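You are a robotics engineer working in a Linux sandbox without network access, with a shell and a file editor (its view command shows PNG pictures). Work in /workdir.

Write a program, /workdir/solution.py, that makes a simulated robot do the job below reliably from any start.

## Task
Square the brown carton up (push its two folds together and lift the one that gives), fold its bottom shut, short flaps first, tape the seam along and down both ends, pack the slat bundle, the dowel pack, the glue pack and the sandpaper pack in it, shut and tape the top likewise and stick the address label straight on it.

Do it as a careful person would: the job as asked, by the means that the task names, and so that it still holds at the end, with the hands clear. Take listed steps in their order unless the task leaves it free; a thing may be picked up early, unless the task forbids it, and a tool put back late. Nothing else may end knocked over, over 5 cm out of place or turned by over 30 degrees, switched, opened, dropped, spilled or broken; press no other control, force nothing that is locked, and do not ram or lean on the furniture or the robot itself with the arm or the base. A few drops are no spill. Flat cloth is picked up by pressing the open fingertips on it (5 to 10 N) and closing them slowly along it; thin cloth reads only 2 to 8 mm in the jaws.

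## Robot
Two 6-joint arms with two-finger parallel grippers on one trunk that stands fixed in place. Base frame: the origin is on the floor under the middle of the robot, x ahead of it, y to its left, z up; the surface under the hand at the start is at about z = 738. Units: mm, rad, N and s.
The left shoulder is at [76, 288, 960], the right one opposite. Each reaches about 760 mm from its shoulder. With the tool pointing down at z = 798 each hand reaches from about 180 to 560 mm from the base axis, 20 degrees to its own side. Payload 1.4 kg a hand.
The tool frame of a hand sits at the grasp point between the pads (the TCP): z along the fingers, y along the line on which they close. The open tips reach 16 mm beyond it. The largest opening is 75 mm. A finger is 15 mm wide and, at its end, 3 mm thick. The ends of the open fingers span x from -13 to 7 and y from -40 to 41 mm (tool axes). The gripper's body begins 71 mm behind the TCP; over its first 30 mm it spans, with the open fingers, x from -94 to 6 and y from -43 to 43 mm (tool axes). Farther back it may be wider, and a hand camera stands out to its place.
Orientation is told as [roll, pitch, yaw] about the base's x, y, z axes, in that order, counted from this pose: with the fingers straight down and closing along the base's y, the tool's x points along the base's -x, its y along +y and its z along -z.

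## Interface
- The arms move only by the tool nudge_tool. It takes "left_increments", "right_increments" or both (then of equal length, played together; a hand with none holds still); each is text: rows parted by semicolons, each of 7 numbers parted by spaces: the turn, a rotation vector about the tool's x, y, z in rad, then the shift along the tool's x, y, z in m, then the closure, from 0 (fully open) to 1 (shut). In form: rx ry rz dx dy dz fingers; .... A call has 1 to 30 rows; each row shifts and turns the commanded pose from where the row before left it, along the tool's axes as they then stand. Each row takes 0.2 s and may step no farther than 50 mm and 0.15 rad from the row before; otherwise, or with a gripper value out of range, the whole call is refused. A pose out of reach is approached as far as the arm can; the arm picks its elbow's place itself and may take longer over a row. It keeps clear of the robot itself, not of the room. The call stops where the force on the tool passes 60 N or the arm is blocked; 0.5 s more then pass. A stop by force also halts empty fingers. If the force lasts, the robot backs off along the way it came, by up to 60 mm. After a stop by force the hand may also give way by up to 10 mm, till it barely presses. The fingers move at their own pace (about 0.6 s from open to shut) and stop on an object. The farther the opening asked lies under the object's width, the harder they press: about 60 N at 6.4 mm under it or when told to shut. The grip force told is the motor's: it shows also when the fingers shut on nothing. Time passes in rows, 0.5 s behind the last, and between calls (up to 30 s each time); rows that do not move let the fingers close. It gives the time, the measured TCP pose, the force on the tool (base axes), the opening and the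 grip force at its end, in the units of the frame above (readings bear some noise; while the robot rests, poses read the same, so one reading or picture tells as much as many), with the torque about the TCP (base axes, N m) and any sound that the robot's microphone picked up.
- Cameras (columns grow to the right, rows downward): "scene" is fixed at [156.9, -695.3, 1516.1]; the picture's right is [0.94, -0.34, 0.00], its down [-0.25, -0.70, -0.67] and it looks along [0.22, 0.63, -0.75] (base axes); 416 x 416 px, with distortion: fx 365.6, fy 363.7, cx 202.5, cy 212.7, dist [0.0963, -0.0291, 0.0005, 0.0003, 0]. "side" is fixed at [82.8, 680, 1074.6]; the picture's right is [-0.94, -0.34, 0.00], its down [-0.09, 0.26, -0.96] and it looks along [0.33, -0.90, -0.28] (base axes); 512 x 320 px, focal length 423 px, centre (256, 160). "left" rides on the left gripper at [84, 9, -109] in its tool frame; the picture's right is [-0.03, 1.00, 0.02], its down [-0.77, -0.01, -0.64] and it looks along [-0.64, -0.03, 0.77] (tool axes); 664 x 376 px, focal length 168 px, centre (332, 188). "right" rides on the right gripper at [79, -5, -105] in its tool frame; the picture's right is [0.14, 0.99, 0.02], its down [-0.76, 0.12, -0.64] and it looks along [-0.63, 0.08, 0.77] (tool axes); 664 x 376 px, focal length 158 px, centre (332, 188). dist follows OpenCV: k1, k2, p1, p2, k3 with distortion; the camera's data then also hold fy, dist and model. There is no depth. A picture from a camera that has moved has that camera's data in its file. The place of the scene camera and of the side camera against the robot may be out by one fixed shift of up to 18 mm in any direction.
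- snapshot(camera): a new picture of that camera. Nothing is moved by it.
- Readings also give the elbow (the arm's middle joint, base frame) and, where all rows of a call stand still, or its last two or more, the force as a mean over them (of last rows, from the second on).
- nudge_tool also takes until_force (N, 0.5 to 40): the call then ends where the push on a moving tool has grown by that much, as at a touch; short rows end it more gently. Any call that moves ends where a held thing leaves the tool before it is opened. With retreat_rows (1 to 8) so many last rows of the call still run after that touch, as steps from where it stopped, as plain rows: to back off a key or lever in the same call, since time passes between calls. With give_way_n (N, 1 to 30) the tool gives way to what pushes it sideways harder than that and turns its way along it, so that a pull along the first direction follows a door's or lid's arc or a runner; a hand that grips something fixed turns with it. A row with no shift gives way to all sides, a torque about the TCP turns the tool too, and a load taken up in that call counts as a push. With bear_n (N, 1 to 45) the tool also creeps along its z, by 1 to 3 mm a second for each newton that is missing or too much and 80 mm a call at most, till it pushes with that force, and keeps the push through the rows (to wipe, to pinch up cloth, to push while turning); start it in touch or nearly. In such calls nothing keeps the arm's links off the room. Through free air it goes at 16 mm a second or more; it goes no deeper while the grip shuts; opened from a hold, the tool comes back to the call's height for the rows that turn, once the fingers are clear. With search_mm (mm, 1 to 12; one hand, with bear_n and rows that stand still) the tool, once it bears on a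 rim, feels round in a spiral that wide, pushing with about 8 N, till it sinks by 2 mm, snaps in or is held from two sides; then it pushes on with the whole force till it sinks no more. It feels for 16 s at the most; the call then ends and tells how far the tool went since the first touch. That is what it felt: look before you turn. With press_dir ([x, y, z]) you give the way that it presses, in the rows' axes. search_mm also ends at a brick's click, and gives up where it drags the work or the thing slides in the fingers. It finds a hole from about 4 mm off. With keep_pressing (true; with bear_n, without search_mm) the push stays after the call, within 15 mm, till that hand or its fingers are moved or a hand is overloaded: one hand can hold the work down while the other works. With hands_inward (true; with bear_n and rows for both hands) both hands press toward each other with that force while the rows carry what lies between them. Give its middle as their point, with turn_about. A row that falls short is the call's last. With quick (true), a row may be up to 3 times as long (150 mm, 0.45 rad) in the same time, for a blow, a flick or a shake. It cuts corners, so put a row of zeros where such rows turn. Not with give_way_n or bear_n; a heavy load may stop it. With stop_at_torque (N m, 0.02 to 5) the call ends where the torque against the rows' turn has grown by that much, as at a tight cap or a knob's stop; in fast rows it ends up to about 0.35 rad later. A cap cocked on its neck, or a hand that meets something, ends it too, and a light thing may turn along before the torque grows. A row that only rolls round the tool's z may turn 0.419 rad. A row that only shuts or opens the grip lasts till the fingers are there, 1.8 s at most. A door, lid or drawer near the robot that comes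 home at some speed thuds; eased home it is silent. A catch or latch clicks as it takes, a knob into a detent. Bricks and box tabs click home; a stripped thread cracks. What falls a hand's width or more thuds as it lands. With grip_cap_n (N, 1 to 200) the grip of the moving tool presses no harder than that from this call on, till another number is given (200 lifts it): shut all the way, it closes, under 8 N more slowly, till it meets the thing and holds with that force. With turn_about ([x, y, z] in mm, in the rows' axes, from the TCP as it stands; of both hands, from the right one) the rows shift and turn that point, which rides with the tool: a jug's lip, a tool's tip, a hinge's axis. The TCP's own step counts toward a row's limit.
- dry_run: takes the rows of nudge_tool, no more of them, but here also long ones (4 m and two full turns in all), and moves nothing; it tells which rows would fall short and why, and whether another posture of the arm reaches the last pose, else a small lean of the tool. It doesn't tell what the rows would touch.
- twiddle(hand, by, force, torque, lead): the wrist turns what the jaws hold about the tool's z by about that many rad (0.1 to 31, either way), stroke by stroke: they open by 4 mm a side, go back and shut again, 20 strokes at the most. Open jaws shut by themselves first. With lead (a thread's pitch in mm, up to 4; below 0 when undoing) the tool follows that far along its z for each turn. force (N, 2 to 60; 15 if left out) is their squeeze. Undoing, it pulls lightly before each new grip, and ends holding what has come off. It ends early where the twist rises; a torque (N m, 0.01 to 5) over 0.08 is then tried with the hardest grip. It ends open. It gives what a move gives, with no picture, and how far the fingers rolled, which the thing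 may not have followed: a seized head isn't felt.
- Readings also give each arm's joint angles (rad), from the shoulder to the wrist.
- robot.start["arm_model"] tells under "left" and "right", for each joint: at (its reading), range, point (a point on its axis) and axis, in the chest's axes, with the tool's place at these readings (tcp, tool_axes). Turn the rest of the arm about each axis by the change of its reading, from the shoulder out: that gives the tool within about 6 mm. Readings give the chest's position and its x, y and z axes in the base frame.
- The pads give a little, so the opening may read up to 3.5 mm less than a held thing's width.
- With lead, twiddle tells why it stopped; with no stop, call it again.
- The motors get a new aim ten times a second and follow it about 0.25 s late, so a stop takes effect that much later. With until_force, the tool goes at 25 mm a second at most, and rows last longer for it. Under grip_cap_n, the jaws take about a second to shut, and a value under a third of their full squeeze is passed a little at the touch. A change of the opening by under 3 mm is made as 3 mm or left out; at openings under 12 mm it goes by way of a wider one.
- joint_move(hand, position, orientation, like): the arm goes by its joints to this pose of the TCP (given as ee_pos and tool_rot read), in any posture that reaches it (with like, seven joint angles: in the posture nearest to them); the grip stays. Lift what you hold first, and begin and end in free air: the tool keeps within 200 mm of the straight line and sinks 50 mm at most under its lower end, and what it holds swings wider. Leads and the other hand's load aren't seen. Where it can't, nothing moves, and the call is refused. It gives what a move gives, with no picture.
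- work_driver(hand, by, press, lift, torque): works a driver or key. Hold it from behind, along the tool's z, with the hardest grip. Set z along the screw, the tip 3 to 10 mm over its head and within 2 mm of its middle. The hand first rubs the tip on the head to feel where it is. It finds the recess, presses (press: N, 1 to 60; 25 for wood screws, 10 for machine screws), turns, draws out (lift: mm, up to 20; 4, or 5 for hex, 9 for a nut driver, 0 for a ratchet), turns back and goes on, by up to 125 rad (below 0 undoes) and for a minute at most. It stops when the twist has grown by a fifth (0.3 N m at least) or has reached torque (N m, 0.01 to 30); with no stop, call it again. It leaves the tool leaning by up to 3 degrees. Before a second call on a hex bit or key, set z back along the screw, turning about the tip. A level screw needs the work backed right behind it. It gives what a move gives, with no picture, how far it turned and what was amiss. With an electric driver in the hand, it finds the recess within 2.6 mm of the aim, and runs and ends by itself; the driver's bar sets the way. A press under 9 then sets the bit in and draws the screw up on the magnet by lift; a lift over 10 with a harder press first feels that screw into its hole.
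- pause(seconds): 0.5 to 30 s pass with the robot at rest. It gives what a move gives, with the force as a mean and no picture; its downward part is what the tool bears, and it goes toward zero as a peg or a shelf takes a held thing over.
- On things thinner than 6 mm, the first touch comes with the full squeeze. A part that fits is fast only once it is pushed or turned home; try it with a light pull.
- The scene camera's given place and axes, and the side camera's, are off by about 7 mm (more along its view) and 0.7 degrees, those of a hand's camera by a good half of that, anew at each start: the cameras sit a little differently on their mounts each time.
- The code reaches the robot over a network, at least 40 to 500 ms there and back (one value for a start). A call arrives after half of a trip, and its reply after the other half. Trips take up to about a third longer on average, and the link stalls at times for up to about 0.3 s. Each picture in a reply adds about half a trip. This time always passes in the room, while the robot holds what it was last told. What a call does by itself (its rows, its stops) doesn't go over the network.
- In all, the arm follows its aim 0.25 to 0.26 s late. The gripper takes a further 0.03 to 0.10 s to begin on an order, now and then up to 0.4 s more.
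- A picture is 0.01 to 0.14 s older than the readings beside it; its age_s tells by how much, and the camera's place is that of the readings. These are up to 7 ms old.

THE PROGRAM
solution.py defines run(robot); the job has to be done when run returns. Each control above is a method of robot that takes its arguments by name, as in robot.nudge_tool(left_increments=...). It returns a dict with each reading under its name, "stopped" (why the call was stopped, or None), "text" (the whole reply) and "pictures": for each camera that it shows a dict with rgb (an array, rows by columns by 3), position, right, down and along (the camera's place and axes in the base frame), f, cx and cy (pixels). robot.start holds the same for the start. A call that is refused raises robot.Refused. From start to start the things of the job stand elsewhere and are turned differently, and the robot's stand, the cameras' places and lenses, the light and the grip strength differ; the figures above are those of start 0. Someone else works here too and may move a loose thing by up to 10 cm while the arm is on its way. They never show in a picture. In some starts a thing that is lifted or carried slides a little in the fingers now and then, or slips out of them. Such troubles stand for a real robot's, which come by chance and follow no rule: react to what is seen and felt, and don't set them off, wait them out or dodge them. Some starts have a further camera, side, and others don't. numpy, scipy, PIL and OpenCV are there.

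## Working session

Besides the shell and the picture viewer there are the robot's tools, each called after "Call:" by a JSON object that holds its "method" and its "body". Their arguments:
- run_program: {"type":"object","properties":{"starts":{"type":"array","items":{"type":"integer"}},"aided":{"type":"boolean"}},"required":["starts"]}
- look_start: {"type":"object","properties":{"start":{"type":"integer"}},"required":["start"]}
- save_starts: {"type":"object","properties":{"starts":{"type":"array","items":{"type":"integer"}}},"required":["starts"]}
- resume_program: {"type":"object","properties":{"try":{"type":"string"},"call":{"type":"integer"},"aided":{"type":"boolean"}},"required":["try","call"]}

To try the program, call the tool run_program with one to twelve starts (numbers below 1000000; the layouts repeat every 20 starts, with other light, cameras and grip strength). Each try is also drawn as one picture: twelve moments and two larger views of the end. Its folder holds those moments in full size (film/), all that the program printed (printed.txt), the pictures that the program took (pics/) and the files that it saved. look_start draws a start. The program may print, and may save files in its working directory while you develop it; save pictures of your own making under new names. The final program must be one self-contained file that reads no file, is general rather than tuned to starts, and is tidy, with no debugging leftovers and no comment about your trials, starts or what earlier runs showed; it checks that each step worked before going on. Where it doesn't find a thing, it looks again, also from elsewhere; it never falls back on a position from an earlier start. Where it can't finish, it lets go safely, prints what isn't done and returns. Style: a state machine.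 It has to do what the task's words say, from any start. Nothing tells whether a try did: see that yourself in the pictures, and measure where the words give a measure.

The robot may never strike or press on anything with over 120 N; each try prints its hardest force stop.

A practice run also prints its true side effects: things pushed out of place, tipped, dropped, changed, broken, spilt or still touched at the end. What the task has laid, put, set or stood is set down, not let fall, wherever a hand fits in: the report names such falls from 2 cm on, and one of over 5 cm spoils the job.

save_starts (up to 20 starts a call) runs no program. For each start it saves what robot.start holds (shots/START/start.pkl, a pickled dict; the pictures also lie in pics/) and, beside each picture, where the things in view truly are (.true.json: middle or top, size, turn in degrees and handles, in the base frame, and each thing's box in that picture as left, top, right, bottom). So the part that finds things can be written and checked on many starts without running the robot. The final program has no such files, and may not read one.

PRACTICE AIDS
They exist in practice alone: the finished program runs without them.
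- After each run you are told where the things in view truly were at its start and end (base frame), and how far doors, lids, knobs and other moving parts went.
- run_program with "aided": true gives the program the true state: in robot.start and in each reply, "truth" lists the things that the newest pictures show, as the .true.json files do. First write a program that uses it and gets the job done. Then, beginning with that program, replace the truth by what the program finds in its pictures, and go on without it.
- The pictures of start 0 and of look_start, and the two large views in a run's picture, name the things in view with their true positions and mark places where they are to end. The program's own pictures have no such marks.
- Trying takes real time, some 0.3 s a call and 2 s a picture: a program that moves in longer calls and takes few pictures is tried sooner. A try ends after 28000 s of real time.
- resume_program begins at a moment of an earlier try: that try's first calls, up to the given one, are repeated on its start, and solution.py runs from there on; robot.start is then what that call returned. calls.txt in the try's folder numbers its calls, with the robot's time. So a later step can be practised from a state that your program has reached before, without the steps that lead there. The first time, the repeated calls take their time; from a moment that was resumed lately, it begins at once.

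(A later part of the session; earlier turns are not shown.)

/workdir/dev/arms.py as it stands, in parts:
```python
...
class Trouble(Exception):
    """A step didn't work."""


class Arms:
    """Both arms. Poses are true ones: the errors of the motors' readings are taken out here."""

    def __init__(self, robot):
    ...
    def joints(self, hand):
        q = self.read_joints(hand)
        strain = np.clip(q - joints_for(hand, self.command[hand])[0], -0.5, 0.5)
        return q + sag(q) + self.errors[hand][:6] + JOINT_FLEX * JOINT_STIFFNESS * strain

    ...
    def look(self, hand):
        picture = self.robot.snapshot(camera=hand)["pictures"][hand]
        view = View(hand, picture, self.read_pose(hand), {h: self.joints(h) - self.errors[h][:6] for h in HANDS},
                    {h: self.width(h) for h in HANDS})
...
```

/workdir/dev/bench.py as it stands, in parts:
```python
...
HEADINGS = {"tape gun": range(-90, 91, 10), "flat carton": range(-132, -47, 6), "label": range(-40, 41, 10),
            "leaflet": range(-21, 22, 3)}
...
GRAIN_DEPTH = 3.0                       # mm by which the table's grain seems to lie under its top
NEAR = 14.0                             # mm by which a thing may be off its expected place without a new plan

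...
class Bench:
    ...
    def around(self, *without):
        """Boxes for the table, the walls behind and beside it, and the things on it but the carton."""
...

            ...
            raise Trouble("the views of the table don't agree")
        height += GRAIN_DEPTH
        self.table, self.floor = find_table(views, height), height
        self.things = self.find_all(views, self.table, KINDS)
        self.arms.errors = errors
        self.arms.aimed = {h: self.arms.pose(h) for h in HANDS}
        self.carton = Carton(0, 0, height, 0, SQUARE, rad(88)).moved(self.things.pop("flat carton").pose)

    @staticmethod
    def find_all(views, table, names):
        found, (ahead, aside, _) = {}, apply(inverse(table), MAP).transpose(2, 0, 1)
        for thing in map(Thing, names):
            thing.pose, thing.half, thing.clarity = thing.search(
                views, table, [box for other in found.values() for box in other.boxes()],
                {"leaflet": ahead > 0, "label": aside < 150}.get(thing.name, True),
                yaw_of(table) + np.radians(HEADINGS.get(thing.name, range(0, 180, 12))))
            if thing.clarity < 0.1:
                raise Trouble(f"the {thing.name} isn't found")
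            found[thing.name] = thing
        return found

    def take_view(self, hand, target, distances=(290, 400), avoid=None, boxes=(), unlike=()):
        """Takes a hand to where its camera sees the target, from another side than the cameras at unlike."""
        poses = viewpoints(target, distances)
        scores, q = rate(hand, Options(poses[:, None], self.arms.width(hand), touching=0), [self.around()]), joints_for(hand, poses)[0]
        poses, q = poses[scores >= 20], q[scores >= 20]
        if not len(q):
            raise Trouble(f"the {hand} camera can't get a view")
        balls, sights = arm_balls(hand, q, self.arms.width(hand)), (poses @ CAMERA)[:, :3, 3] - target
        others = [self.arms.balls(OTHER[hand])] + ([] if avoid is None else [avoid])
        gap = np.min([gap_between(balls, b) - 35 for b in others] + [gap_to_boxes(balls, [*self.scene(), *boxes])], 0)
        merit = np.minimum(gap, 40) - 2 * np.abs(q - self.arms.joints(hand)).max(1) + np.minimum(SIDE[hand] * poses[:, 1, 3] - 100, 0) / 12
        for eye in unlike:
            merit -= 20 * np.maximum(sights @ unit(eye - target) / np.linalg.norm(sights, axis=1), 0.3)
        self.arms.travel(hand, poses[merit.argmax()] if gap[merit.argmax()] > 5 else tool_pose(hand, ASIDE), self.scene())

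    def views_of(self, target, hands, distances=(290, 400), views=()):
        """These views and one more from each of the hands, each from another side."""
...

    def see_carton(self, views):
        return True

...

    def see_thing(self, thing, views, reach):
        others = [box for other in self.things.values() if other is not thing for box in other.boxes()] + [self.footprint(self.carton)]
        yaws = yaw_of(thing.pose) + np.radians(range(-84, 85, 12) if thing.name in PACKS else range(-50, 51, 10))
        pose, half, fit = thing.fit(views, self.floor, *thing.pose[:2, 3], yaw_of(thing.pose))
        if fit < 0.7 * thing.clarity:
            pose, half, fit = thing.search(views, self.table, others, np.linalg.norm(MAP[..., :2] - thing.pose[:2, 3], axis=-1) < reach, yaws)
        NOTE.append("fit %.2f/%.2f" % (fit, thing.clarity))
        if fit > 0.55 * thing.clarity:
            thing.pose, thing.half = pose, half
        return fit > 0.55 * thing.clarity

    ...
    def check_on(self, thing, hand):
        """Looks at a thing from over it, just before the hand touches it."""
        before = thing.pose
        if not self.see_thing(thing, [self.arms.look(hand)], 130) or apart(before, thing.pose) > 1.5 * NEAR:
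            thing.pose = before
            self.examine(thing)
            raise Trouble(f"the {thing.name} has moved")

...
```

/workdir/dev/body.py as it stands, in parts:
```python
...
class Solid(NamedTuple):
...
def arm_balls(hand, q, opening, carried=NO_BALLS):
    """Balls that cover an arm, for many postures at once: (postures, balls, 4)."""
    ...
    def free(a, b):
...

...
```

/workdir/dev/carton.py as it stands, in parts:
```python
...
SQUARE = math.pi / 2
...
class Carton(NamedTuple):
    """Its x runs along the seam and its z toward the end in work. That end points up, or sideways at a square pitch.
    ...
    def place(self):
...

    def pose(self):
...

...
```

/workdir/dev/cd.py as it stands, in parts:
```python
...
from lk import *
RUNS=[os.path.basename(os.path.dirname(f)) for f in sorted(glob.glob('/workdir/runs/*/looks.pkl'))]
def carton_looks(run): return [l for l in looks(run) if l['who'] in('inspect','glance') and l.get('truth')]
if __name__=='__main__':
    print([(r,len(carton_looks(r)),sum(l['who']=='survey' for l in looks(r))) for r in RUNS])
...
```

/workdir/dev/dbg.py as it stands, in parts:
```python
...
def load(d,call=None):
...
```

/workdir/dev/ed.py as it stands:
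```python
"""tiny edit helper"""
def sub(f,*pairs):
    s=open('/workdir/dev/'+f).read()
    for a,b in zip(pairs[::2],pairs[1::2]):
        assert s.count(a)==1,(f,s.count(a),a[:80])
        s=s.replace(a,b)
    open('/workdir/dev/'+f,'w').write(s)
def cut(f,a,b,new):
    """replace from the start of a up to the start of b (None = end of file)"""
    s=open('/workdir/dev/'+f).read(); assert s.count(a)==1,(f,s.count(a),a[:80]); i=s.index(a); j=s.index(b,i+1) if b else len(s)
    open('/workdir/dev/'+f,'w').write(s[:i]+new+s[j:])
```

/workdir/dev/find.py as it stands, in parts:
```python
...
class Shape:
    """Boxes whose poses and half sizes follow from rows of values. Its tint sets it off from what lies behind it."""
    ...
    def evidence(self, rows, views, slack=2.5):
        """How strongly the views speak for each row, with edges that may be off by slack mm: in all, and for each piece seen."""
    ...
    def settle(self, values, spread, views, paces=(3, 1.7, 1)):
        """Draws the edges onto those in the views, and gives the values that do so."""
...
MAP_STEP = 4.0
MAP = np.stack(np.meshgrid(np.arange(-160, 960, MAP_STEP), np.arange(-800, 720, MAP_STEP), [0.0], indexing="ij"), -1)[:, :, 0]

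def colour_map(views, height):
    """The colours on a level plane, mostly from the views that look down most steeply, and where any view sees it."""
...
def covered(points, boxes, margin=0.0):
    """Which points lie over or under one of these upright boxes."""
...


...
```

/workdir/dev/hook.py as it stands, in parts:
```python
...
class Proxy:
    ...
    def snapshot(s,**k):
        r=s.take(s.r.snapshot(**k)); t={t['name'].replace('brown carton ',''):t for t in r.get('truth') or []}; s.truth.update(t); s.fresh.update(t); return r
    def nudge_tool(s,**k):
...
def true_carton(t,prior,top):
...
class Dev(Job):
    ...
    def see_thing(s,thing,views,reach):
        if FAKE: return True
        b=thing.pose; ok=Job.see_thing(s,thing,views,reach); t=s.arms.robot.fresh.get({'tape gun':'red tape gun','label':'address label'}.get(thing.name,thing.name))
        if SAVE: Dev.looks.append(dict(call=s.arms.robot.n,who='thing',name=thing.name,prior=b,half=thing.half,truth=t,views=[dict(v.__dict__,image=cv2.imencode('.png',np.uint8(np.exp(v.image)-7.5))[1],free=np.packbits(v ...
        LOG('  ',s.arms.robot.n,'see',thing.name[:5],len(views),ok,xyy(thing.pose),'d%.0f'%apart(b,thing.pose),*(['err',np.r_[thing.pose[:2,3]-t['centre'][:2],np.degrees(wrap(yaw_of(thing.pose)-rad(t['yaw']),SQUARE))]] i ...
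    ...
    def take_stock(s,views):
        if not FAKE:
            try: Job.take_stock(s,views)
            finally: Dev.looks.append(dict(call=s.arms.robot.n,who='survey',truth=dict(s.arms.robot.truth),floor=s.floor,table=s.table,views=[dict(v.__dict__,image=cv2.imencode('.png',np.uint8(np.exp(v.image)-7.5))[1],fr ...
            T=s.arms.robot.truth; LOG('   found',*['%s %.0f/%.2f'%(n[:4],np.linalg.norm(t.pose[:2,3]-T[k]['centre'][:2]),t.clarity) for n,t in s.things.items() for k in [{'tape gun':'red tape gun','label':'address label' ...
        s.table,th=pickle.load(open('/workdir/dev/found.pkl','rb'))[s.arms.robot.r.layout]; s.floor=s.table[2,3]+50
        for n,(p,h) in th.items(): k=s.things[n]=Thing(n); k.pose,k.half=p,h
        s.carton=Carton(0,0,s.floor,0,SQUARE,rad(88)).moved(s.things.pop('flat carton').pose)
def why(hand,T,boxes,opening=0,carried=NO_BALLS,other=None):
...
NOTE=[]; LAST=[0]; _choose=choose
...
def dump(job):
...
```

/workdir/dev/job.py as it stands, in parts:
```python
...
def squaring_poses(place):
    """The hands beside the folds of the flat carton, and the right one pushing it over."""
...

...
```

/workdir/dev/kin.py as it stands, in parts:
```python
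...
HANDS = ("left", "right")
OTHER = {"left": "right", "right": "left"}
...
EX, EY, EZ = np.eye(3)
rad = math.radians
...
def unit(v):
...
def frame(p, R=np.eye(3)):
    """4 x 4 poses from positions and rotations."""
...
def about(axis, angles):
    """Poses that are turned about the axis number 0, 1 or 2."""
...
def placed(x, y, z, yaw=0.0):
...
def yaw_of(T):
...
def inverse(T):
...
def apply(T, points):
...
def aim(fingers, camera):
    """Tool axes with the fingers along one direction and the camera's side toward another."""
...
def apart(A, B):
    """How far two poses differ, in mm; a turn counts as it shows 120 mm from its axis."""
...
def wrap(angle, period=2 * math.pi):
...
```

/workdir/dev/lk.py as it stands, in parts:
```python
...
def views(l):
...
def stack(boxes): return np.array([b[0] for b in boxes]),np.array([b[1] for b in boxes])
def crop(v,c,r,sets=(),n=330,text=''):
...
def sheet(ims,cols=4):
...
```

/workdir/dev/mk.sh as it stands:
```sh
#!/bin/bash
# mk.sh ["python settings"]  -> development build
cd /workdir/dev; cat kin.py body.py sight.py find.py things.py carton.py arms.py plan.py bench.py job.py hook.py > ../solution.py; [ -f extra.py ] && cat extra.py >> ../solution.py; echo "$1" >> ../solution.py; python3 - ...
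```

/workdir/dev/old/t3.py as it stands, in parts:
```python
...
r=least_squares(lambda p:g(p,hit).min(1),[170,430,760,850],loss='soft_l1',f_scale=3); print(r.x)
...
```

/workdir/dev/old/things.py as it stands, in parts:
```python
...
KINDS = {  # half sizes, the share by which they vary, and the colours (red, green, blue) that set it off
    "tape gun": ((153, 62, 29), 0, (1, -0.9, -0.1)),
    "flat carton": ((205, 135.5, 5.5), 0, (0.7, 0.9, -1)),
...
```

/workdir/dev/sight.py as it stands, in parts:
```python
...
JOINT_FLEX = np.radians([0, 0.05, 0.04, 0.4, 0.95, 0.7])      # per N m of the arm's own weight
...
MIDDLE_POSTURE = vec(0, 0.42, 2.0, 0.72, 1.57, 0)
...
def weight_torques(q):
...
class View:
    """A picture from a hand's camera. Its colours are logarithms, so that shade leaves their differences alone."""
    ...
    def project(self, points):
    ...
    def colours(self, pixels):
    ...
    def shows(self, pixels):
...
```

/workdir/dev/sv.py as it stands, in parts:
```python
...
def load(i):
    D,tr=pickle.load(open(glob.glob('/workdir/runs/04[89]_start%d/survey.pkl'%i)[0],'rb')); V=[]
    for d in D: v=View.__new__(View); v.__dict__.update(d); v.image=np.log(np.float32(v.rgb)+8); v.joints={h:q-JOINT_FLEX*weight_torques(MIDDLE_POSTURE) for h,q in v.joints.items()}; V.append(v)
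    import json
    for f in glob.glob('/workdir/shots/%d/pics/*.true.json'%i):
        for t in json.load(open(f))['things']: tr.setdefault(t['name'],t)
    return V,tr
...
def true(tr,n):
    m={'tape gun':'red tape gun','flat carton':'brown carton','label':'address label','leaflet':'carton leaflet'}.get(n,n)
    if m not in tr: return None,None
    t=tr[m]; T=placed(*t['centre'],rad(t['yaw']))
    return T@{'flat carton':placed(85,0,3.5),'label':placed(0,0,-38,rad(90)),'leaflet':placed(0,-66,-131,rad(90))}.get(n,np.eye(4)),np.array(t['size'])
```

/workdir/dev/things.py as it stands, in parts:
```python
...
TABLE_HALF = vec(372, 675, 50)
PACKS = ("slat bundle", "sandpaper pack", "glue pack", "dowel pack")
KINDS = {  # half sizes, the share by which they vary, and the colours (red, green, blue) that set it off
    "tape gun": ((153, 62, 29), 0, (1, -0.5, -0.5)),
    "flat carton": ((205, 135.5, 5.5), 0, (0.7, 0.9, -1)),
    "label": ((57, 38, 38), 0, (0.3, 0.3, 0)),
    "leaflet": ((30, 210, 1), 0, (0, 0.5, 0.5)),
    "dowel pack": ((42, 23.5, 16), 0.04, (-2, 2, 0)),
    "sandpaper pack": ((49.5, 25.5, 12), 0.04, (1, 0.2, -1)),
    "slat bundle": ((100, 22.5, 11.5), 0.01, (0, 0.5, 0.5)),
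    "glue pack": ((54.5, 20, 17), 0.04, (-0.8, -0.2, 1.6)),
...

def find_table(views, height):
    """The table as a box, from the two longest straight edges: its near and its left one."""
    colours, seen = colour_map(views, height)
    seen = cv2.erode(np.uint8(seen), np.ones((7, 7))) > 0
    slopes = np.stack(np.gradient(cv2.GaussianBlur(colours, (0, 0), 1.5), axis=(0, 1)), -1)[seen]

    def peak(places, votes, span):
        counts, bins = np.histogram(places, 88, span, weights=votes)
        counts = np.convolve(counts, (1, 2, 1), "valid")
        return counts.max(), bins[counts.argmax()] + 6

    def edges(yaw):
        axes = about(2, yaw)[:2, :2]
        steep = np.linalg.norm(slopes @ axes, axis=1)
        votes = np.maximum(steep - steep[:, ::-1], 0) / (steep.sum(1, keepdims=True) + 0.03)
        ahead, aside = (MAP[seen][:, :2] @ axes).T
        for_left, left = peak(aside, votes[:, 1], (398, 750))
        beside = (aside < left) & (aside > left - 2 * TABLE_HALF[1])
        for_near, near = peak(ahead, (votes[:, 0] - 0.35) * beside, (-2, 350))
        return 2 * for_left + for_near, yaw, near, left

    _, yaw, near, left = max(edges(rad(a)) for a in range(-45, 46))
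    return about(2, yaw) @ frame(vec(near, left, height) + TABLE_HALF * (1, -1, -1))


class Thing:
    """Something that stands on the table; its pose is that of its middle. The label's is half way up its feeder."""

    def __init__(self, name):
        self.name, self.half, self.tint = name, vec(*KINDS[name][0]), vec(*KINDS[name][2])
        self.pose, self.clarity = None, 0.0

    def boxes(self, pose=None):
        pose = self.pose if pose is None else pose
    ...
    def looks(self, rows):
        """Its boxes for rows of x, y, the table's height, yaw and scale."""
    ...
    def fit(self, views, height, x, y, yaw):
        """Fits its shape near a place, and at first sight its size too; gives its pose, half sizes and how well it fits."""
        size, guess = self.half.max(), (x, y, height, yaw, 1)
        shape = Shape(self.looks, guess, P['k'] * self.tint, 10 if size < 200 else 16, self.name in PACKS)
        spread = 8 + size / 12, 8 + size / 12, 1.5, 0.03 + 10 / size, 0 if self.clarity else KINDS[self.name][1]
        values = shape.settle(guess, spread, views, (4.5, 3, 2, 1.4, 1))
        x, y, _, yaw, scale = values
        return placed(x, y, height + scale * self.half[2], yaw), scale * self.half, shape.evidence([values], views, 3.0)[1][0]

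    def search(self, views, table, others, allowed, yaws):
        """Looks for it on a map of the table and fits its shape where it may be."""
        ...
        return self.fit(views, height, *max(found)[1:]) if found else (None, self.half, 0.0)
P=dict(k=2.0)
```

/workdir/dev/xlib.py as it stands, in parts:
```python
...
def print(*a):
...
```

View /workdir/pics/z.png

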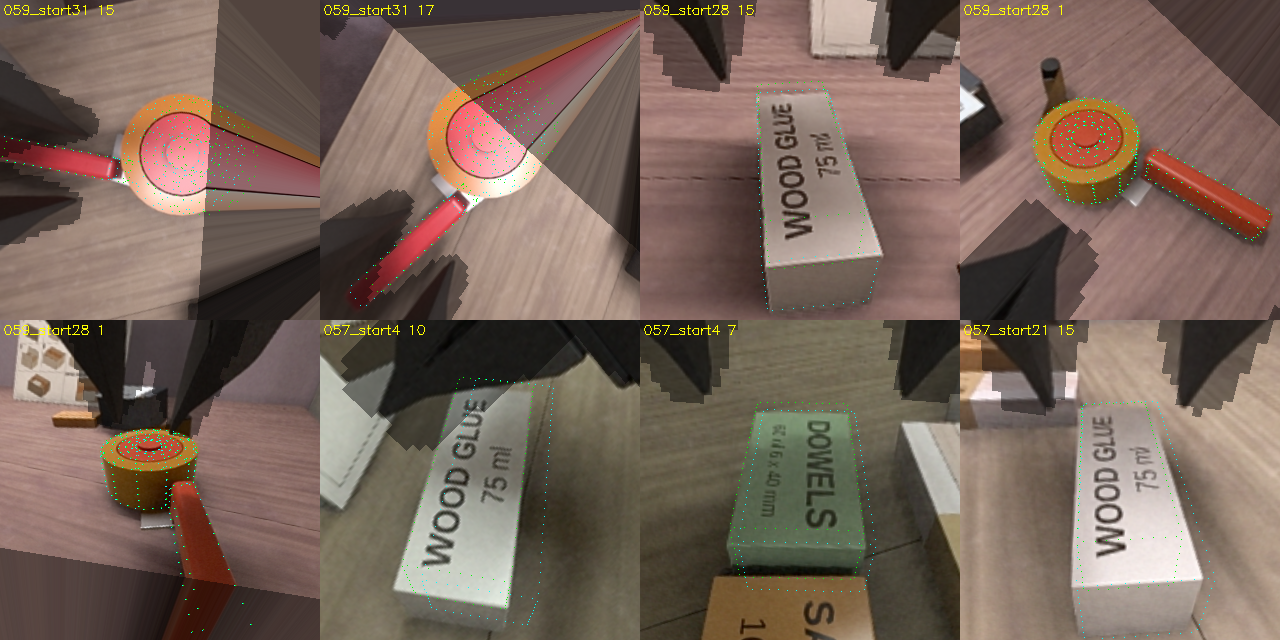

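```bash
cd /workdir/dev; python3 - <<'EOF'
from ed import *
sub('things.py','(1, -0.9, -0.1)','(1, -0.5, -0.5)',"10 if size < 200 else 16, False)","10 if size < 200 else 16, self.name in PACKS)")
EOF
cat > f1.py <<'EOF'
"""finding on all saved surveys; f1.py [save]"""
from cd import *
import json
from multiprocessing import Pool
C=pickle.load(open('/workdir/dev/cal.pkl','rb'))
SETS=list(range(20))+[r for r in RUNS if r>'056']
def survey(k):
    f='/tmp/sv_%s.pkl'%k
    if isinstance(k,int):
        D,tr=pickle.load(open(glob.glob('/workdir/runs/04[89]_start%d/survey.pkl'%k)[0],'rb')); V=[]
        for d in D: v=View.__new__(View); v.__dict__.update(d); v.image=np.log(np.float32(v.rgb)+8); v.joints={h:q-JOINT_FLEX*weight_torques(MIDDLE_POSTURE) for h,q in v.joints.items()}; V.append(v.place(C[k][0]))
        for f in glob.glob('/workdir/shots/%d/pics/*.true.json'%k):
            for t in json.load(open(f))['things']: tr.setdefault(t['name'],t)
        return V,C[k][1]+3,{n.replace('brown carton ',''):t for n,t in tr.items()}
    if not os.path.exists(f): L=[l for l in looks(k) if l['who']=='survey']; pickle.dump(dict(L[0],floor=L[-1]['floor']),open(f,'wb'))
    l=pickle.load(open(f,'rb')); return views(l),l['floor']+3*(k<'058'),l['truth']
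NAME={'tape gun':'red tape gun','label':'address label','leaflet':'carton leaflet'}
def f(k):
    cv2.setNumThreads(1); V,z,tr=survey(k); t=time.process_time(); table=find_table(V,z); o={}
    try: th=Bench.find_all(V,table,KINDS)
    except Trouble as e: print(k,e); return {},0,table,{}
    for n,a in th.items():
        if n=='flat carton': c=true_carton(tr,Carton(0,0,z,-SQUARE),False)[0]; T=dict(centre=[c.x,c.y],yaw=np.degrees(c.yaw))
        else: T=tr.get(NAME.get(n,n))
        if T: o[n]=np.r_[(a.pose[:2,3]-T['centre'][:2])@a.pose[:2,:2]+(95*(n=='leaflet'),0),np.degrees(wrap(yaw_of(a.pose)-rad(T['yaw']),SQUARE)),2*a.half[0]-T['size'][0] if n in PACKS else 0,a.clarity]
    return o,time.process_time()-t,table,{n:(a.pose,a.half) for n,a in th.items()}
if __name__=='__main__':
    R=Pool(2).map(f,SETS,1); print('time',R[0][1]); F=lambda a:' '.join('%.1f'%x for x in a)
    if 'save' in sys.argv: pickle.dump([r[2:] for r in R[:20]],open('/workdir/dev/found.pkl','wb'))
    for n in KINDS:
        I=[i for i in range(len(R)) if n in R[i][0]]; A=np.array([R[i][0][n] for i in I]); m=np.median(A,0); bad=(np.abs(A-m*(n=='leaflet'))[:,:4]>(10,10,6,7)).any(1)
        print(n,len(A),'med',F(m[:4]),'sd',F(A[~bad].std(0)[:4]),'q %.2f min %.2f'%(m[4],A[~bad].min(0)[4]))
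        for i,a in list(zip(np.array(I)[bad],A[bad]))[:6]: print('    bad',SETS[i],a[:4],'%.2f'%a[4])
EOF
./mk.sh ""; python3 t3.py | grep gun; time timeout 570 python3 f1.py
```

```text
('tape gun', False) 10 xy 1.5/3.4 yaw 0.3/0.7 q 0.56/0.68
('tape gun', True) 9 xy 1.7/4.9 yaw 0.4/0.6 q 0.71/0.75
19 the sandpaper pack isn't found
056_start20 the leaflet isn't found
time 5.721494944
tape gun 29 med -0.0 0.8 -0.2 0.0 sd 1.5 1.8 0.5 0.0 q 0.76 min 0.58
flat carton 29 med 1.4 -2.4 0.4 0.0 sd 2.2 1.2 0.2 0.0 q 1.01 min 0.76
label 29 med -2.4 -0.6 -0.1 0.0 sd 1.7 1.8 0.4 0.0 q 1.11 min 0.85
leaflet 17 med 25.8 -1.8 0.1 0.0 sd 4.1 2.4 0.3 0.0 q 0.58 min 0.43
dowel pack 29 med -0.3 1.4 -0.2 -0.5 sd 2.1 1.1 0.5 0.8 q 0.90 min 0.71
sandpaper pack 29 med 0.3 1.7 -0.3 -0.2 sd 1.7 1.5 0.3 0.8 q 0.89 min 0.58
slat bundle 29 med -1.1 0.9 -0.1 -1.5 sd 1.8 1.3 0.4 0.9 q 0.63 min 0.17
glue pack 29 med -0.8 0.4 -0.1 -2.0 sd 2.2 1.5 0.6 1.5 q 0.59 min 0.30
real	1m38.279s
user	3m8.975s
sys	0m0.415s
```

```bash
cd /workdir/dev; cat > /tmp/a.py <<'EOF'
import sys; sys.path.insert(0,'/workdir/dev')
from f1 import *
ims=[]
for k in (19,'056_start20',10,'058_start10'):
    V,z,tr=survey(k); t=find_table(V,z); col,seen=colour_map(V,z); im=np.uint8(np.clip((np.exp(col)-8)*1.3,0,255)*seen[...,None]); m=covered(MAP,[(t,TABLE_HALF)],2)&~covered(MAP,[(t,TABLE_HALF)],-3); im[m]=(0,255,0); ims.append(cv2.resize(im[::-1,::-1],None,fx=1.4,fy=1.4)); print(k,z,tr['slat bundle']['foot_top_z'])
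sheet(ims,2)
EOF
python3 /tmp/a.py
```

```text
19 740.562266660654 [742.0, 765.0]
056_start20 738.7305889792474 [738.0, 762.0]
10 732.5820241899912 [734.0, 757.0]
058_start10 732.7533127958101 [734.0, 757.0]
```

View /workdir/pics/z.png

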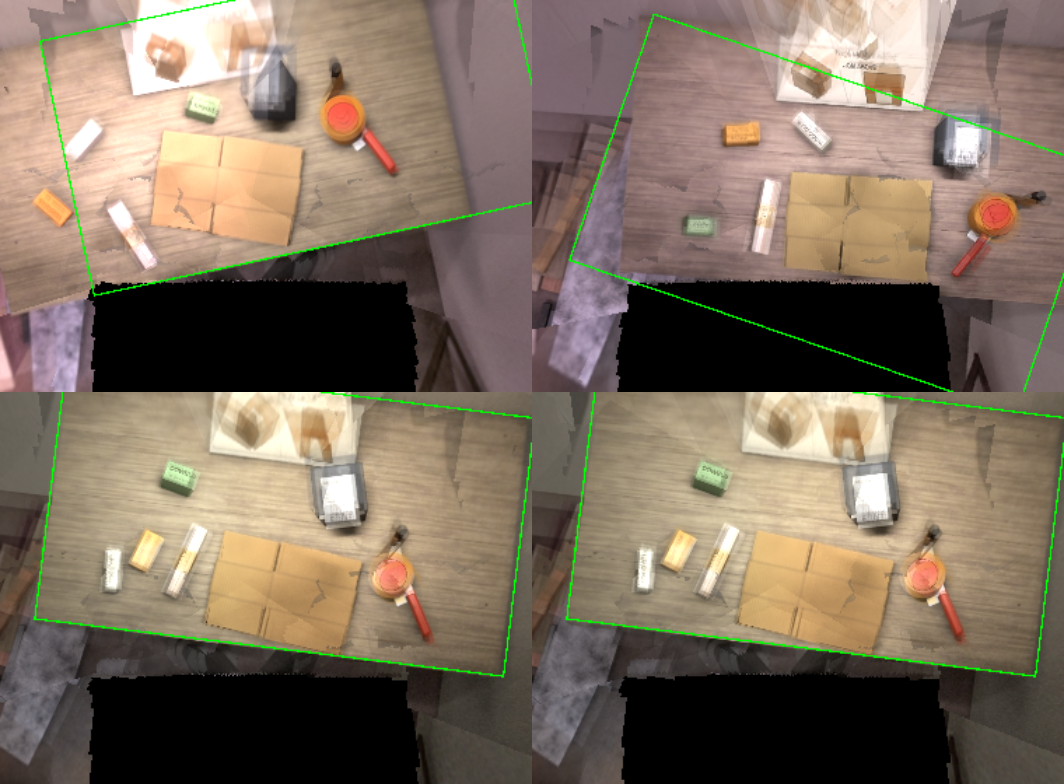

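```bash
cd /workdir/dev; python3 - <<'EOF'
from ed import *
cut('things.py','def find_table(','class Thing:','''def find_table(views, height):
    """The table as a box. Its edges are lines at its height on which the views agree."""
    slopes, count = 0.0, 1.0
    for view in views:
        pixels = view.project(MAP + (0, 0, height))
        seen = cv2.erode(np.uint8(view.shows(pixels)), np.ones((7, 7)))[..., None, None]
        slopes, count = slopes + seen * np.stack(np.gradient(cv2.GaussianBlur(view.colours(pixels), (0, 0), 1.5), axis=(0, 1)), -1), count + seen

    def best_place(yaw):
        axes = about(2, yaw)[:2, :2]
        steep = np.linalg.norm(slopes.reshape(-1, 3, 2) @ axes, axis=1)
        votes, places = np.maximum(steep - 2 * steep[:, ::-1], 0) / (steep.sum(1, keepdims=True) + 0.02), MAP[..., :2].reshape(-1, 2) @ axes
        score, middle = 0.0, []
        for axis, middles in enumerate((np.arange(380, 720, 4), np.arange(-300, 200, 4))):
            counts, bins = np.histogram(places[:, axis], 600, (-1200, 1200), weights=votes[:, axis])
            lines = np.convolve(counts, (-1, -1, -1, -1, 0, 1, 2, 2, 2, 1, 0, -1, -1, -1, -1), "same")
            both = sum(np.interp(middles + s * TABLE_HALF[axis], bins[1:] - 2, lines) for s in (1, -1))
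            score, middle = score + both.max(), middle + [middles[both.argmax()]]
        return score, *(axes @ middle), height, yaw

    guesses = [place[1:] for place in sorted(map(best_place, np.radians(range(-45, 46))))[-12:]]
    top = Shape(lambda rows: (placed(*rows.T)[:, None], np.tile(TABLE_HALF * (1, 1, 0.01), (len(rows), 1, 1))), guesses[0], (0, 0, 0), 40, False)
    rows = [top.settle(guess, (15, 15, 0, 0.02), views, (5, 2.5)) for guess in guesses]
    return placed(*rows[top.evidence(rows, views, 6.0)[0].argmax()]) @ placed(0, 0, -TABLE_HALF[2])


''')
sub('find.py','np.arange(-160, 960, MAP_STEP), np.arange(-800, 720, MAP_STEP)','np.arange(-160, 1040, MAP_STEP), np.arange(-880, 800, MAP_STEP)')
EOF
./mk.sh ""; cat > /tmp/a.py <<'EOF'
import sys; sys.path.insert(0,'/workdir/dev')
from f1 import *
def g(k):
    V,z,tr=survey(k); t0=time.process_time(); t=find_table(V,z); t0=time.process_time()-t0; col,seen=colour_map(V,z); im=np.uint8(np.clip((np.exp(col)-8)*1.3,0,255)*seen[...,None]); m=covered(MAP,[(t,TABLE_HALF)],4)&~covered(MAP,[(t,TABLE_HALF)],-4)&((MAP[...,0]+MAP[...,1])%160<60); im[m]=(0,255,0)
    im=cv2.resize(im[::-1,::-1],None,fx=.52,fy=.52,interpolation=cv2.INTER_AREA); cv2.putText(im,'%s %.0fs'%(str(k)[-2:],t0),(60,145),0,.4,(255,255,0)); return im
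sheet(Pool(2).map(g,SETS[:30]),6)
EOF
time python3 /tmp/a.py
```

```text
real	0m34.731s
user	1m4.315s
sys	0m0.564s
```

View /workdir/pics/z.png

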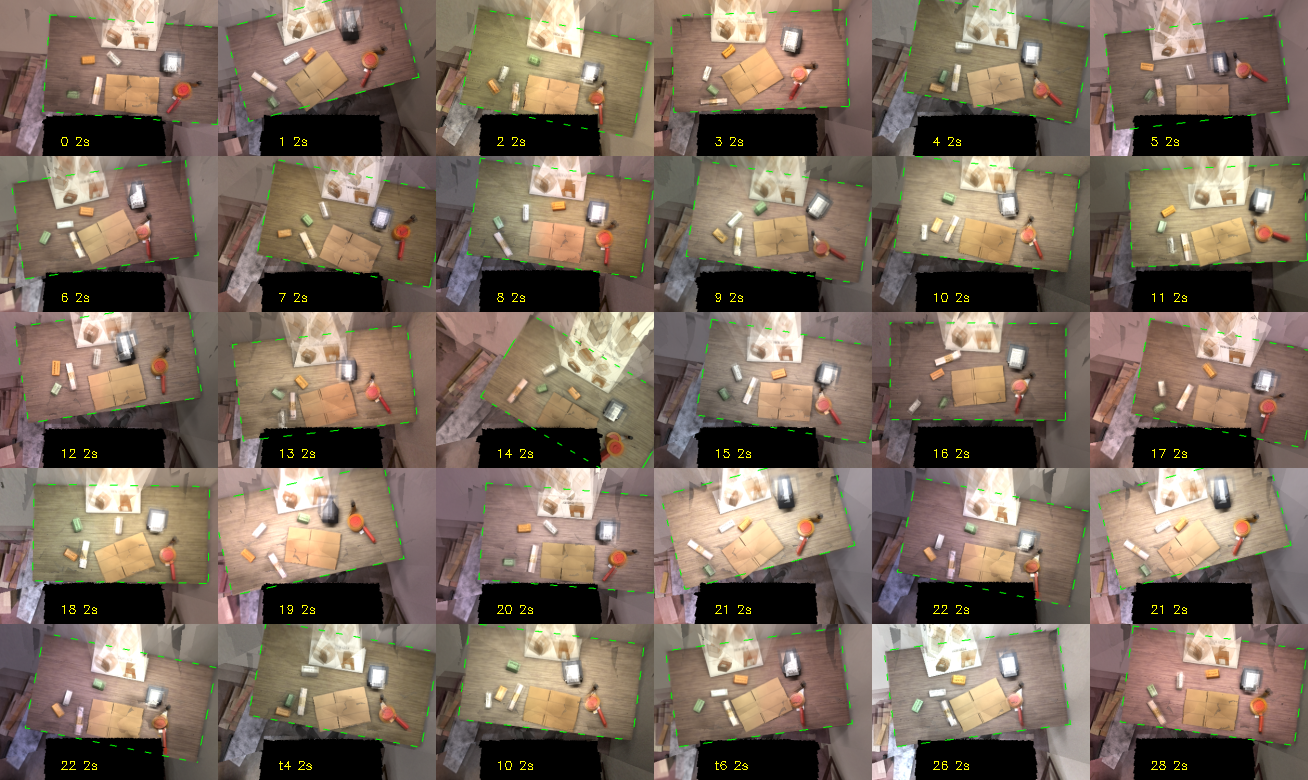

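```bash
cd /workdir/dev; python3 - <<'EOF'
from ed import *
sub('things.py',"P['k'] * self.tint","2 * self.tint","P=dict(k=2.0)\n","",'0.01, (0, 0.5, 0.5))','0.01, (-0.4, 0.2, 1))')
cut('bench.py','''    @staticmethod
    def find_all''','    def take_view(','''    @staticmethod
    def find_all(views, table, names):
        """Finds the things one by one; of the packs, which are much alike, always the clearest first."""
        found, (ahead, aside, _) = {}, apply(inverse(table), MAP).transpose(2, 0, 1)
        while len(found) < len(names):
            waiting = [Thing(name) for name in names if name not in found]
            sightings = [(thing, thing.search(views, table, [box for other in found.values() for box in other.boxes()],
                                              {"leaflet": ahead > 0, "label": aside < 150}.get(thing.name, True),
                                              yaw_of(table) + np.radians(HEADINGS.get(thing.name, range(0, 180, 12)))))
                         for thing in (waiting if waiting[0].name in PACKS else waiting[:1])]
            thing, sighting = max(sightings, key=lambda s: s[1][2])
            thing.pose, thing.half, thing.clarity = sighting
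            if thing.clarity < 0.1:
                raise Trouble(f"the {thing.name} isn't found")
            found[thing.name] = thing
        return found

''')
cut('bench.py','    def see_carton(self','    def see_thing(','''    def see_carton(self, views, reach=10, tries=0, least=0.36):
        guesses = [self.carton]
        if reach > 100:
            guesses += [self.carton._replace(pitch=pitch, yaw=self.carton.yaw + rad(turned), shear=0.0)
                        for pitch, turned in ((0.0, 0), (0.0, 90), (SQUARE, 0), (SQUARE, 180))]
        carton, fit = max((guess.fit(views, reach, tries) for guess in guesses), key=lambda found: found[1])
        NOTE.append("q%.2f" % fit)
        if fit > least:
            self.carton = carton
        return fit > least

    def inspect(self):
        """Looks the carton over from two sides, and from more, and farther afield, if that leaves doubt."""
        views = []
        for distances, *search in (((290, 400), 30, 8, 0.45), ((330, 460), 80, 30, 0.4), ((380, 520), 130, 25, 0.28)):
            views = self.views_of(self.carton.pose()[:3, 3], HANDS, distances, views)
            if self.see_carton(views, *search):
                return
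        raise Trouble("the carton isn't found")

    def glance(self):
        """Looks at the carton from where the hands are, just before they touch it."""
        before = self.carton.pose()
        if not self.see_carton([self.arms.look(h) for h in HANDS]) or apart(before, self.carton.pose()) > NEAR:
            raise Moved("the carton has moved")

''')
sub('bench.py','raise Trouble(f"the {thing.name} has moved")','raise Moved(f"the {thing.name} has moved")','NEAR = 14.0','NEAR = 18.0','> 1.5 * NEAR','> NEAR')
sub('arms.py','''    """A step didn't work."""
''','''    """A step didn't work."""


class Moved(Trouble):
    """A thing isn't where it was when the step was planned."""
''')
EOF
./mk.sh ""; timeout 570 python3 f1.py save; sed -n '/^15[3-9] /p;/^16[0-4] /p' ../runs/059_start26/moves.txt; echo; sed -n '/^11[2-9] /p;/^12[0-2] /p;/^8[2-6] /p;/^46[5-9] /p' ../runs/059_start28/moves.txt; grep -h 'plan pack' ../runs/059_start28/out.txt
```

```text
time 11.612465853
tape gun 31 med -0.0 0.7 -0.1 0.0 sd 1.5 1.8 0.5 0.0 q 0.76 min 0.58
flat carton 31 med 1.4 -2.4 0.4 0.0 sd 2.2 1.2 0.2 0.0 q 1.00 min 0.76
label 31 med -2.4 -0.4 -0.1 0.0 sd 2.0 1.8 0.4 0.0 q 1.12 min 0.85
leaflet 18 med 25.5 -1.6 0.0 0.0 sd 4.2 2.3 0.3 0.0 q 0.58 min 0.43
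dowel pack 31 med -0.3 1.4 -0.2 -0.5 sd 2.1 1.2 0.5 0.8 q 0.90 min 0.71
sandpaper pack 31 med 0.3 1.7 -0.3 -0.2 sd 1.7 1.4 0.3 0.8 q 0.91 min 0.58
slat bundle 31 med -0.9 0.9 -0.0 -1.5 sd 1.9 1.3 0.4 0.9 q 0.63 min 0.17
glue pack 31 med -0.8 0.6 -0.1 -2.0 sd 2.1 1.5 0.6 1.5 q 0.58 min 0.30
    bad 19 [-4 -13 -0 -16] 0.36
153 r [322 -76 149] e[-0 2 1] F[-0 0 0] w50
154 l [342 325 49] e[1 1 1] F[0 0 1] w0
155 r [405 -44 164] e[-0 0 3] F[1 -0 0] w50
158 l [345 307 3] e[1 2 1] F[1 0 0] w0
159 r [373 122 116] e[5 3 10] F[1 0 0] w50
160 l [323 432 59] e[2 -1 1] F[-0 -1 0] w0
161 r [361 148 71] e[0 -1 4] F[-2 -2 -0] w50
163 r [393 21 203] e[-1 2 -3] F[-1 -0 -0] w50
164 l [389 337 141] e[-1 -0 -1] F[1 2 -1] w0

84 l [382 230 0] e[2 0 11] F[-1 1 5] w0 | r [389 -223 2] e[3 -1 13] F[-2 -0 2] w0
85 l [381 231 1] e[1 1 2] F[1 2 3] w0 | r [390 -224 3] e[3 -2 3] F[-1 0 -1] w0
86 l [384 211 1] e[4 10 2] F[1 6 2] w0 | r [387 -200 9] e[1 -7 -2] F[1 -2 0] w0
112 l [378 236 52] e[2 0 4] F[1 -0 1] w0
113 r [393 -139 167] e[-1 -1 3] F[-2 -0 0] w50
116 l [379 217 4] e[2 2 2] F[1 -0 -0] w0
117 r [389 65 183] e[10 37 72] F[-2 1 12] w49
118 l [371 344 59] e[1 -1 1] F[-1 -0 -1] w0 | r [389 68 183] e[10 40 71] F[-1 3 9] w49
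119 r [388 94 148] e[13 34 76] F[-1 -2 13] w49
121 r [391 -70 205] e[-1 5 -1] F[-2 0 -1] w50
122 l [405 246 140] e[0 1 -2] F[1 -0 -1] w0
467 l [404 14 244] e[1 4 0] F[0 0 -0] w45
468 l [418 9 26] e[11 -7 12] F[-1 0 -1] w45
469 l [418 9 26] e[11 -7 12] F[0 -0 -0] w45
   457 plan pack the slat bundle 32 l az0 tilt0 cam[-9 -5 0]
   472 plan pack the sandpaper pack 49 r az0 tilt0 cam[1 -10 0]
   488 plan pack the glue pack 45 l az0 tilt0 cam[-9 -5 0]
   503 plan pack the dowel pack 43 l az0 tilt0 cam[-9 -4 0]
```

```bash
cd /workdir/dev; sed -n 24,49p body.py; sed -n 74,78p body.py; cat > /tmp/a.py <<'EOF'
import sys; sys.path.insert(0,'/workdir/dev')
from dbg import *
j=load('059_start28',79); T=squaring_poses(j.carton.place())['right'][1]; why('right',T,j.around()[1:])
j=load('059_start31',105); T=squaring_poses(j.carton.place())['right'][1]; why('right',T,j.around()[1:])
j=load('059_start28',457)
for az in (115,-65): why('left',frame((407,16,j.floor+30),aim(-EZ,(math.cos(rad(az)),math.sin(rad(az)),0))),j.carton.boxes(),45)
EOF
python3 /tmp/a.py; grep -l leant ../runs/0*/out.txt | tr '\n' ' '; grep -h leant ../runs/05*/out.txt | head
```

```text
def arm_balls(hand, q, opening, carried=NO_BALLS):
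    """Balls that cover an arm, for many postures at once: (postures, balls, 4)."""
    q = np.atleast_2d(q)
    zero = np.zeros(len(q))
    out = np.stack([np.cos(q[:, 0]), np.sin(q[:, 0]), zero], 1)
    across = np.stack([-out[:, 1], out[:, 0], zero], 1)
    along = lambda lean: np.sin(lean)[:, None] * out + np.cos(lean)[:, None] * EZ
    shoulder = vec(60, -300, 960) + 20 * out
    elbow = shoulder + UPPER_ARM * along(q[:, 1])
    knee = elbow + 75 * along(q[:, 1] + q[:, 2] - 0.9)
    wrist = elbow + FOREARM * along(q[:, 1] + q[:, 2] - FOREARM_BEND)
    lean = q[:, 1:4].sum(1)
    link, x0 = along(lean), along(lean + math.pi / 2)
    c5, s5, c6, s6 = (f(q[:, j:j + 1]) for j in (4, 5) for f in (np.cos, np.sin))
    y0, z = s5 * across - c5 * link, c5 * across + s5 * link
    axes = np.stack([c6 * x0 + s6 * y0, c6 * y0 - s6 * x0, z], 1)
    finger = FINGER_BALLS + np.maximum(opening / 2 + 7 - FINGER_BALLS[:, 3:], 0) * (0, 1, 0, 0)
    local = np.vstack([carried, finger, finger * (1, -1, 1, 1), HAND_BALLS])
    places = [(wrist + WRIST_LINK * link)[:, None] + (local[:, :3] - WRIST_IN_TOOL) @ axes]
    radii = [local[:, 3]]
    for a, b, n, r in ((wrist + WRIST_LINK * link - 46 * x0, wrist, 2, 36), (wrist, knee, 5, 36), (elbow, shoulder, 6, 42)):
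        places.append(a[:, None] + (b - a)[:, None] * np.linspace(0, 1, n)[None, :, None])
        radii.append(np.full(n, float(r)))
    places = np.concatenate(places, 1) * (1, -SIDE[hand], 1)
    return np.concatenate([places, np.broadcast_to(np.concatenate(radii)[None, :, None], places.shape[:2] + (1,))], 2)

def gap_to_self(hand, balls):
    """Least distance of an arm from the trunk, and of its hand from its own upper arm."""
    foot = np.broadcast_to(vec(60, 300 * SIDE[hand], 900, 55), (len(balls), 1, 4))
    return np.minimum(gap_between(balls[:, :-13], np.concatenate([balls[:, -6:], foot], 1)), gap_to_boxes(balls[:, :-3], TRUNK))

     why right [383 -237 758] az91 tilt50 cam[-10 -0 0] q [-0.17, 0.88, 1.78, 0.69, 0.72, -0.28] m 0.68 self 80 box 5 ball 27 gap 6 
     why right [380 -235 755] az91 tilt50 cam[-10 -0 0] q [-0.17, 0.88, 1.8, 0.67, 0.72, -0.28] m 0.68 self 80 box 4 ball 27 gap 44 
     why left [407 16 778] az-180 tilt0 cam[-4 9 0] q [0.72, 1.04, 1.07, 1.03, 1.57, -0.41] m 0.51 self 80 box 2 ball 27 gap -4 
     why left [407 16 778] az-180 tilt0 cam[4 -9 0] q [0.64, 0.74, 1.65, 0.76, 1.57, 2.65] m -0.59 self 80 box 5 ball 27 gap -1 
../runs/040_start5/out.txt ../runs/056_start22/out.txt ../runs/059_start28/out.txt    >> 166 the right forearm leant on something, up to 6 N
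   >> 84 the right forearm leant on something, up to 6 N
   >> 85 the right forearm leant on something, up to 7 N
   >> 468 the left forearm leant on something, up to 5 N
   >> 470 the left forearm leant on something, up to 6 N
```

```bash
cd /workdir/dev; cat > /tmp/a.py <<'EOF'
import sys; sys.path.insert(0,'/workdir/dev')
from cd import *
C=[]
for r in('059_start28','059_start31','059_start26','057_start21'):
  for l in carton_looks(r):
    for k,d in enumerate(l['views']):
        h=OTHER[d['hand']]; b=arm_balls(h,d['joints'][h],d['openings'][h])[0]; eye=d['pose'][:3,3]; s=b[27,:3]-eye; n=unit(np.cross(b[28,:3]-b[27,:3],b[30,:3]-b[28,:3])); p=s@d['pose'][:3,:3]
        if p[2]>0 and abs(p[0]/p[2])<1.3 and abs(p[1]/p[2])<.8 and (abs(p[0]/p[2])>.75 or p[1]/p[2]<-.3): C.append((np.linalg.norm(s)+900*(1-abs(n@unit(s))),len(C),l,k,b))
ims=[]
for _,_,l,k,b in sorted(C)[:12:3]:
    v=views(l)[k]; v.free[:]=1; c=b[27,:3]; eye=v.pose[:3,3]; im=np.uint8(255*(crop(v,c,170,n=320)/255)**.6); R=aim(c-eye,EZ); D=np.linalg.norm(c-eye)
    for i in (21,22,27,28,30): p=(b[i,:3]-eye)@R; k=D/p[2]/170*160; cv2.circle(im,(int(160+p[1]*k),int(160-p[0]*k)),int(b[i,3]*k),(255,0,0) if i==27 else (0,255,0),1)
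    ims.append(im)
sheet(ims,4)
EOF
python3 /tmp/a.py
```

```text
(no output)
```

View /workdir/pics/z.png

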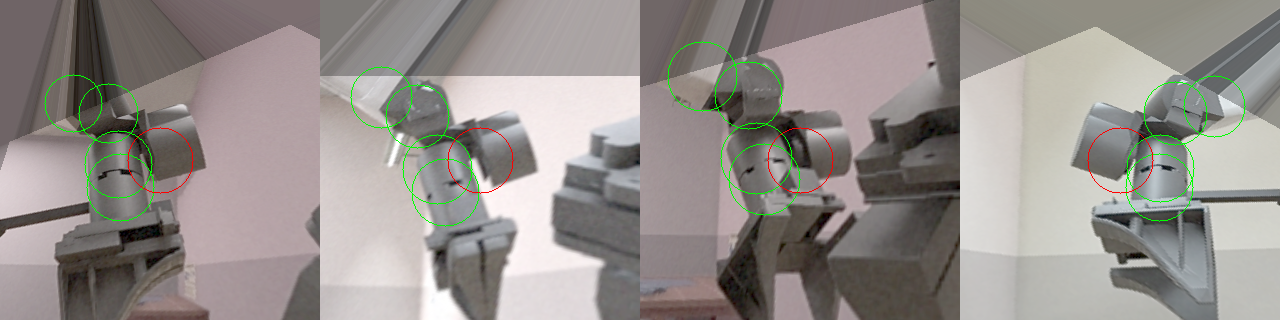

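```bash
cd /workdir/runs; grep -h 'plan tape' 059_start28/out.txt 059_start31/out.txt; sed -n '/^330 /p;/^334 /p;/^398 /p;/^720 /p;/^790 /p;/^79[45] /p' 059_start28/moves.txt; echo; sed -n '/^39[2-9] /p;/^40[01] /p;/^29[6-9] /p;/^30[0-2] /p' 059_start31/moves.txt; grep -h 'glance' 059_start31/out.txt | sed -n '/39[58] /p';  grep -h 'glance' 059_start28/out.txt | sed -n '/789 /p;/792 /p'; grep 'plan fold' 059_start31/out.txt | tail -4
```

```text
   314 plan tape the seam 18 l az-63 tilt36 cam[-4 7 -6] r az27 tilt80 cam[-2 -1 -10]
   384 plan tape the seam 18 l az-60 tilt36 cam[-4 7 -6] r az30 tilt80 cam[-2 -1 -10]
   705 plan tape the seam 19 l az-61 tilt36 cam[-4 7 -6] r az29 tilt80 cam[-2 -1 -10]
   775 plan tape the seam 19 l az-62 tilt36 cam[-4 7 -6] r az28 tilt80 cam[-2 -1 -10]
   380 plan tape the seam 18 l az-65 tilt36 cam[-3 7 -6] r az25 tilt80 cam[-2 -1 -10]
   426 plan tape the seam 18 l az-34 tilt36 cam[-7 4 -6] r az56 tilt80 cam[-1 -1 -10]
   453 plan tape the seam 18 l az-38 tilt36 cam[-6 5 -6] r az52 tilt80 cam[-1 -1 -10]
334 l [327 108 195] e[40 -29 48] F[-2 2 16] w74 | r [476 -133 320] e[21 -31 12] F[2 -5 -4] w22
794 r [468 -123 229] e[15 -16 6] F[2 -2 -3] w22
795 r [466 -123 256] e[11 -17 -0] F[0 -3 -5] w22

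296 r [261 -56 175] e[-0 -1 2] F[0 1 1] w0
299 l [439 9 206] e[51 -1 48] F[5 4 7] w0 | r [275 -57 167] e[-6 -12 -6] F[-3 -1 0] w0
302 l [430 15 250] e[-1 2 1] F[-2 -0 0] w0 | r [255 -58 172] e[2 -0 -1] F[0 0 -1] w0
393 l [275 124 154] e[3 -2 7] F[-0 0 0] w75
396 r [460 -184 321] e[1 0 6] F[0 -0 -5] w22
397 r [449 -161 321] e[3 0 7] F[2 -1 -4] w22
398 r [443 -152 318] e[16 -21 9] F[1 -4 -3] w22
399 r [440 -153 340] e[14 -22 -2] F[0 -3 -6] w22
400 r [442 -146 383] e[12 -17 9] F[0 -2 -3] w22
401 r [449 -161 392] e[-1 2 0] F[0 -0 -3] w22
   395 glance C(359 -13 y-65 p0 s2|93 47 97 53) [] 
   293 plan fold the flaps 27 l az-86 tilt60 cam[-7 3 -6] r az0 tilt50 cam[-6 3 -7]
   307 plan fold the flaps 27 l az-86 tilt60 cam[-7 3 -6] r az0 tilt50 cam[-6 3 -7]
   333 plan fold the flaps 27 l az-82 tilt50 cam[-9 -3 2] r az0 tilt50 cam[-6 3 -7]
   347 plan fold the flaps 27 l az-98 tilt50 cam[-3 -6 7] r az14 tilt60 cam[2 -10 0]
```

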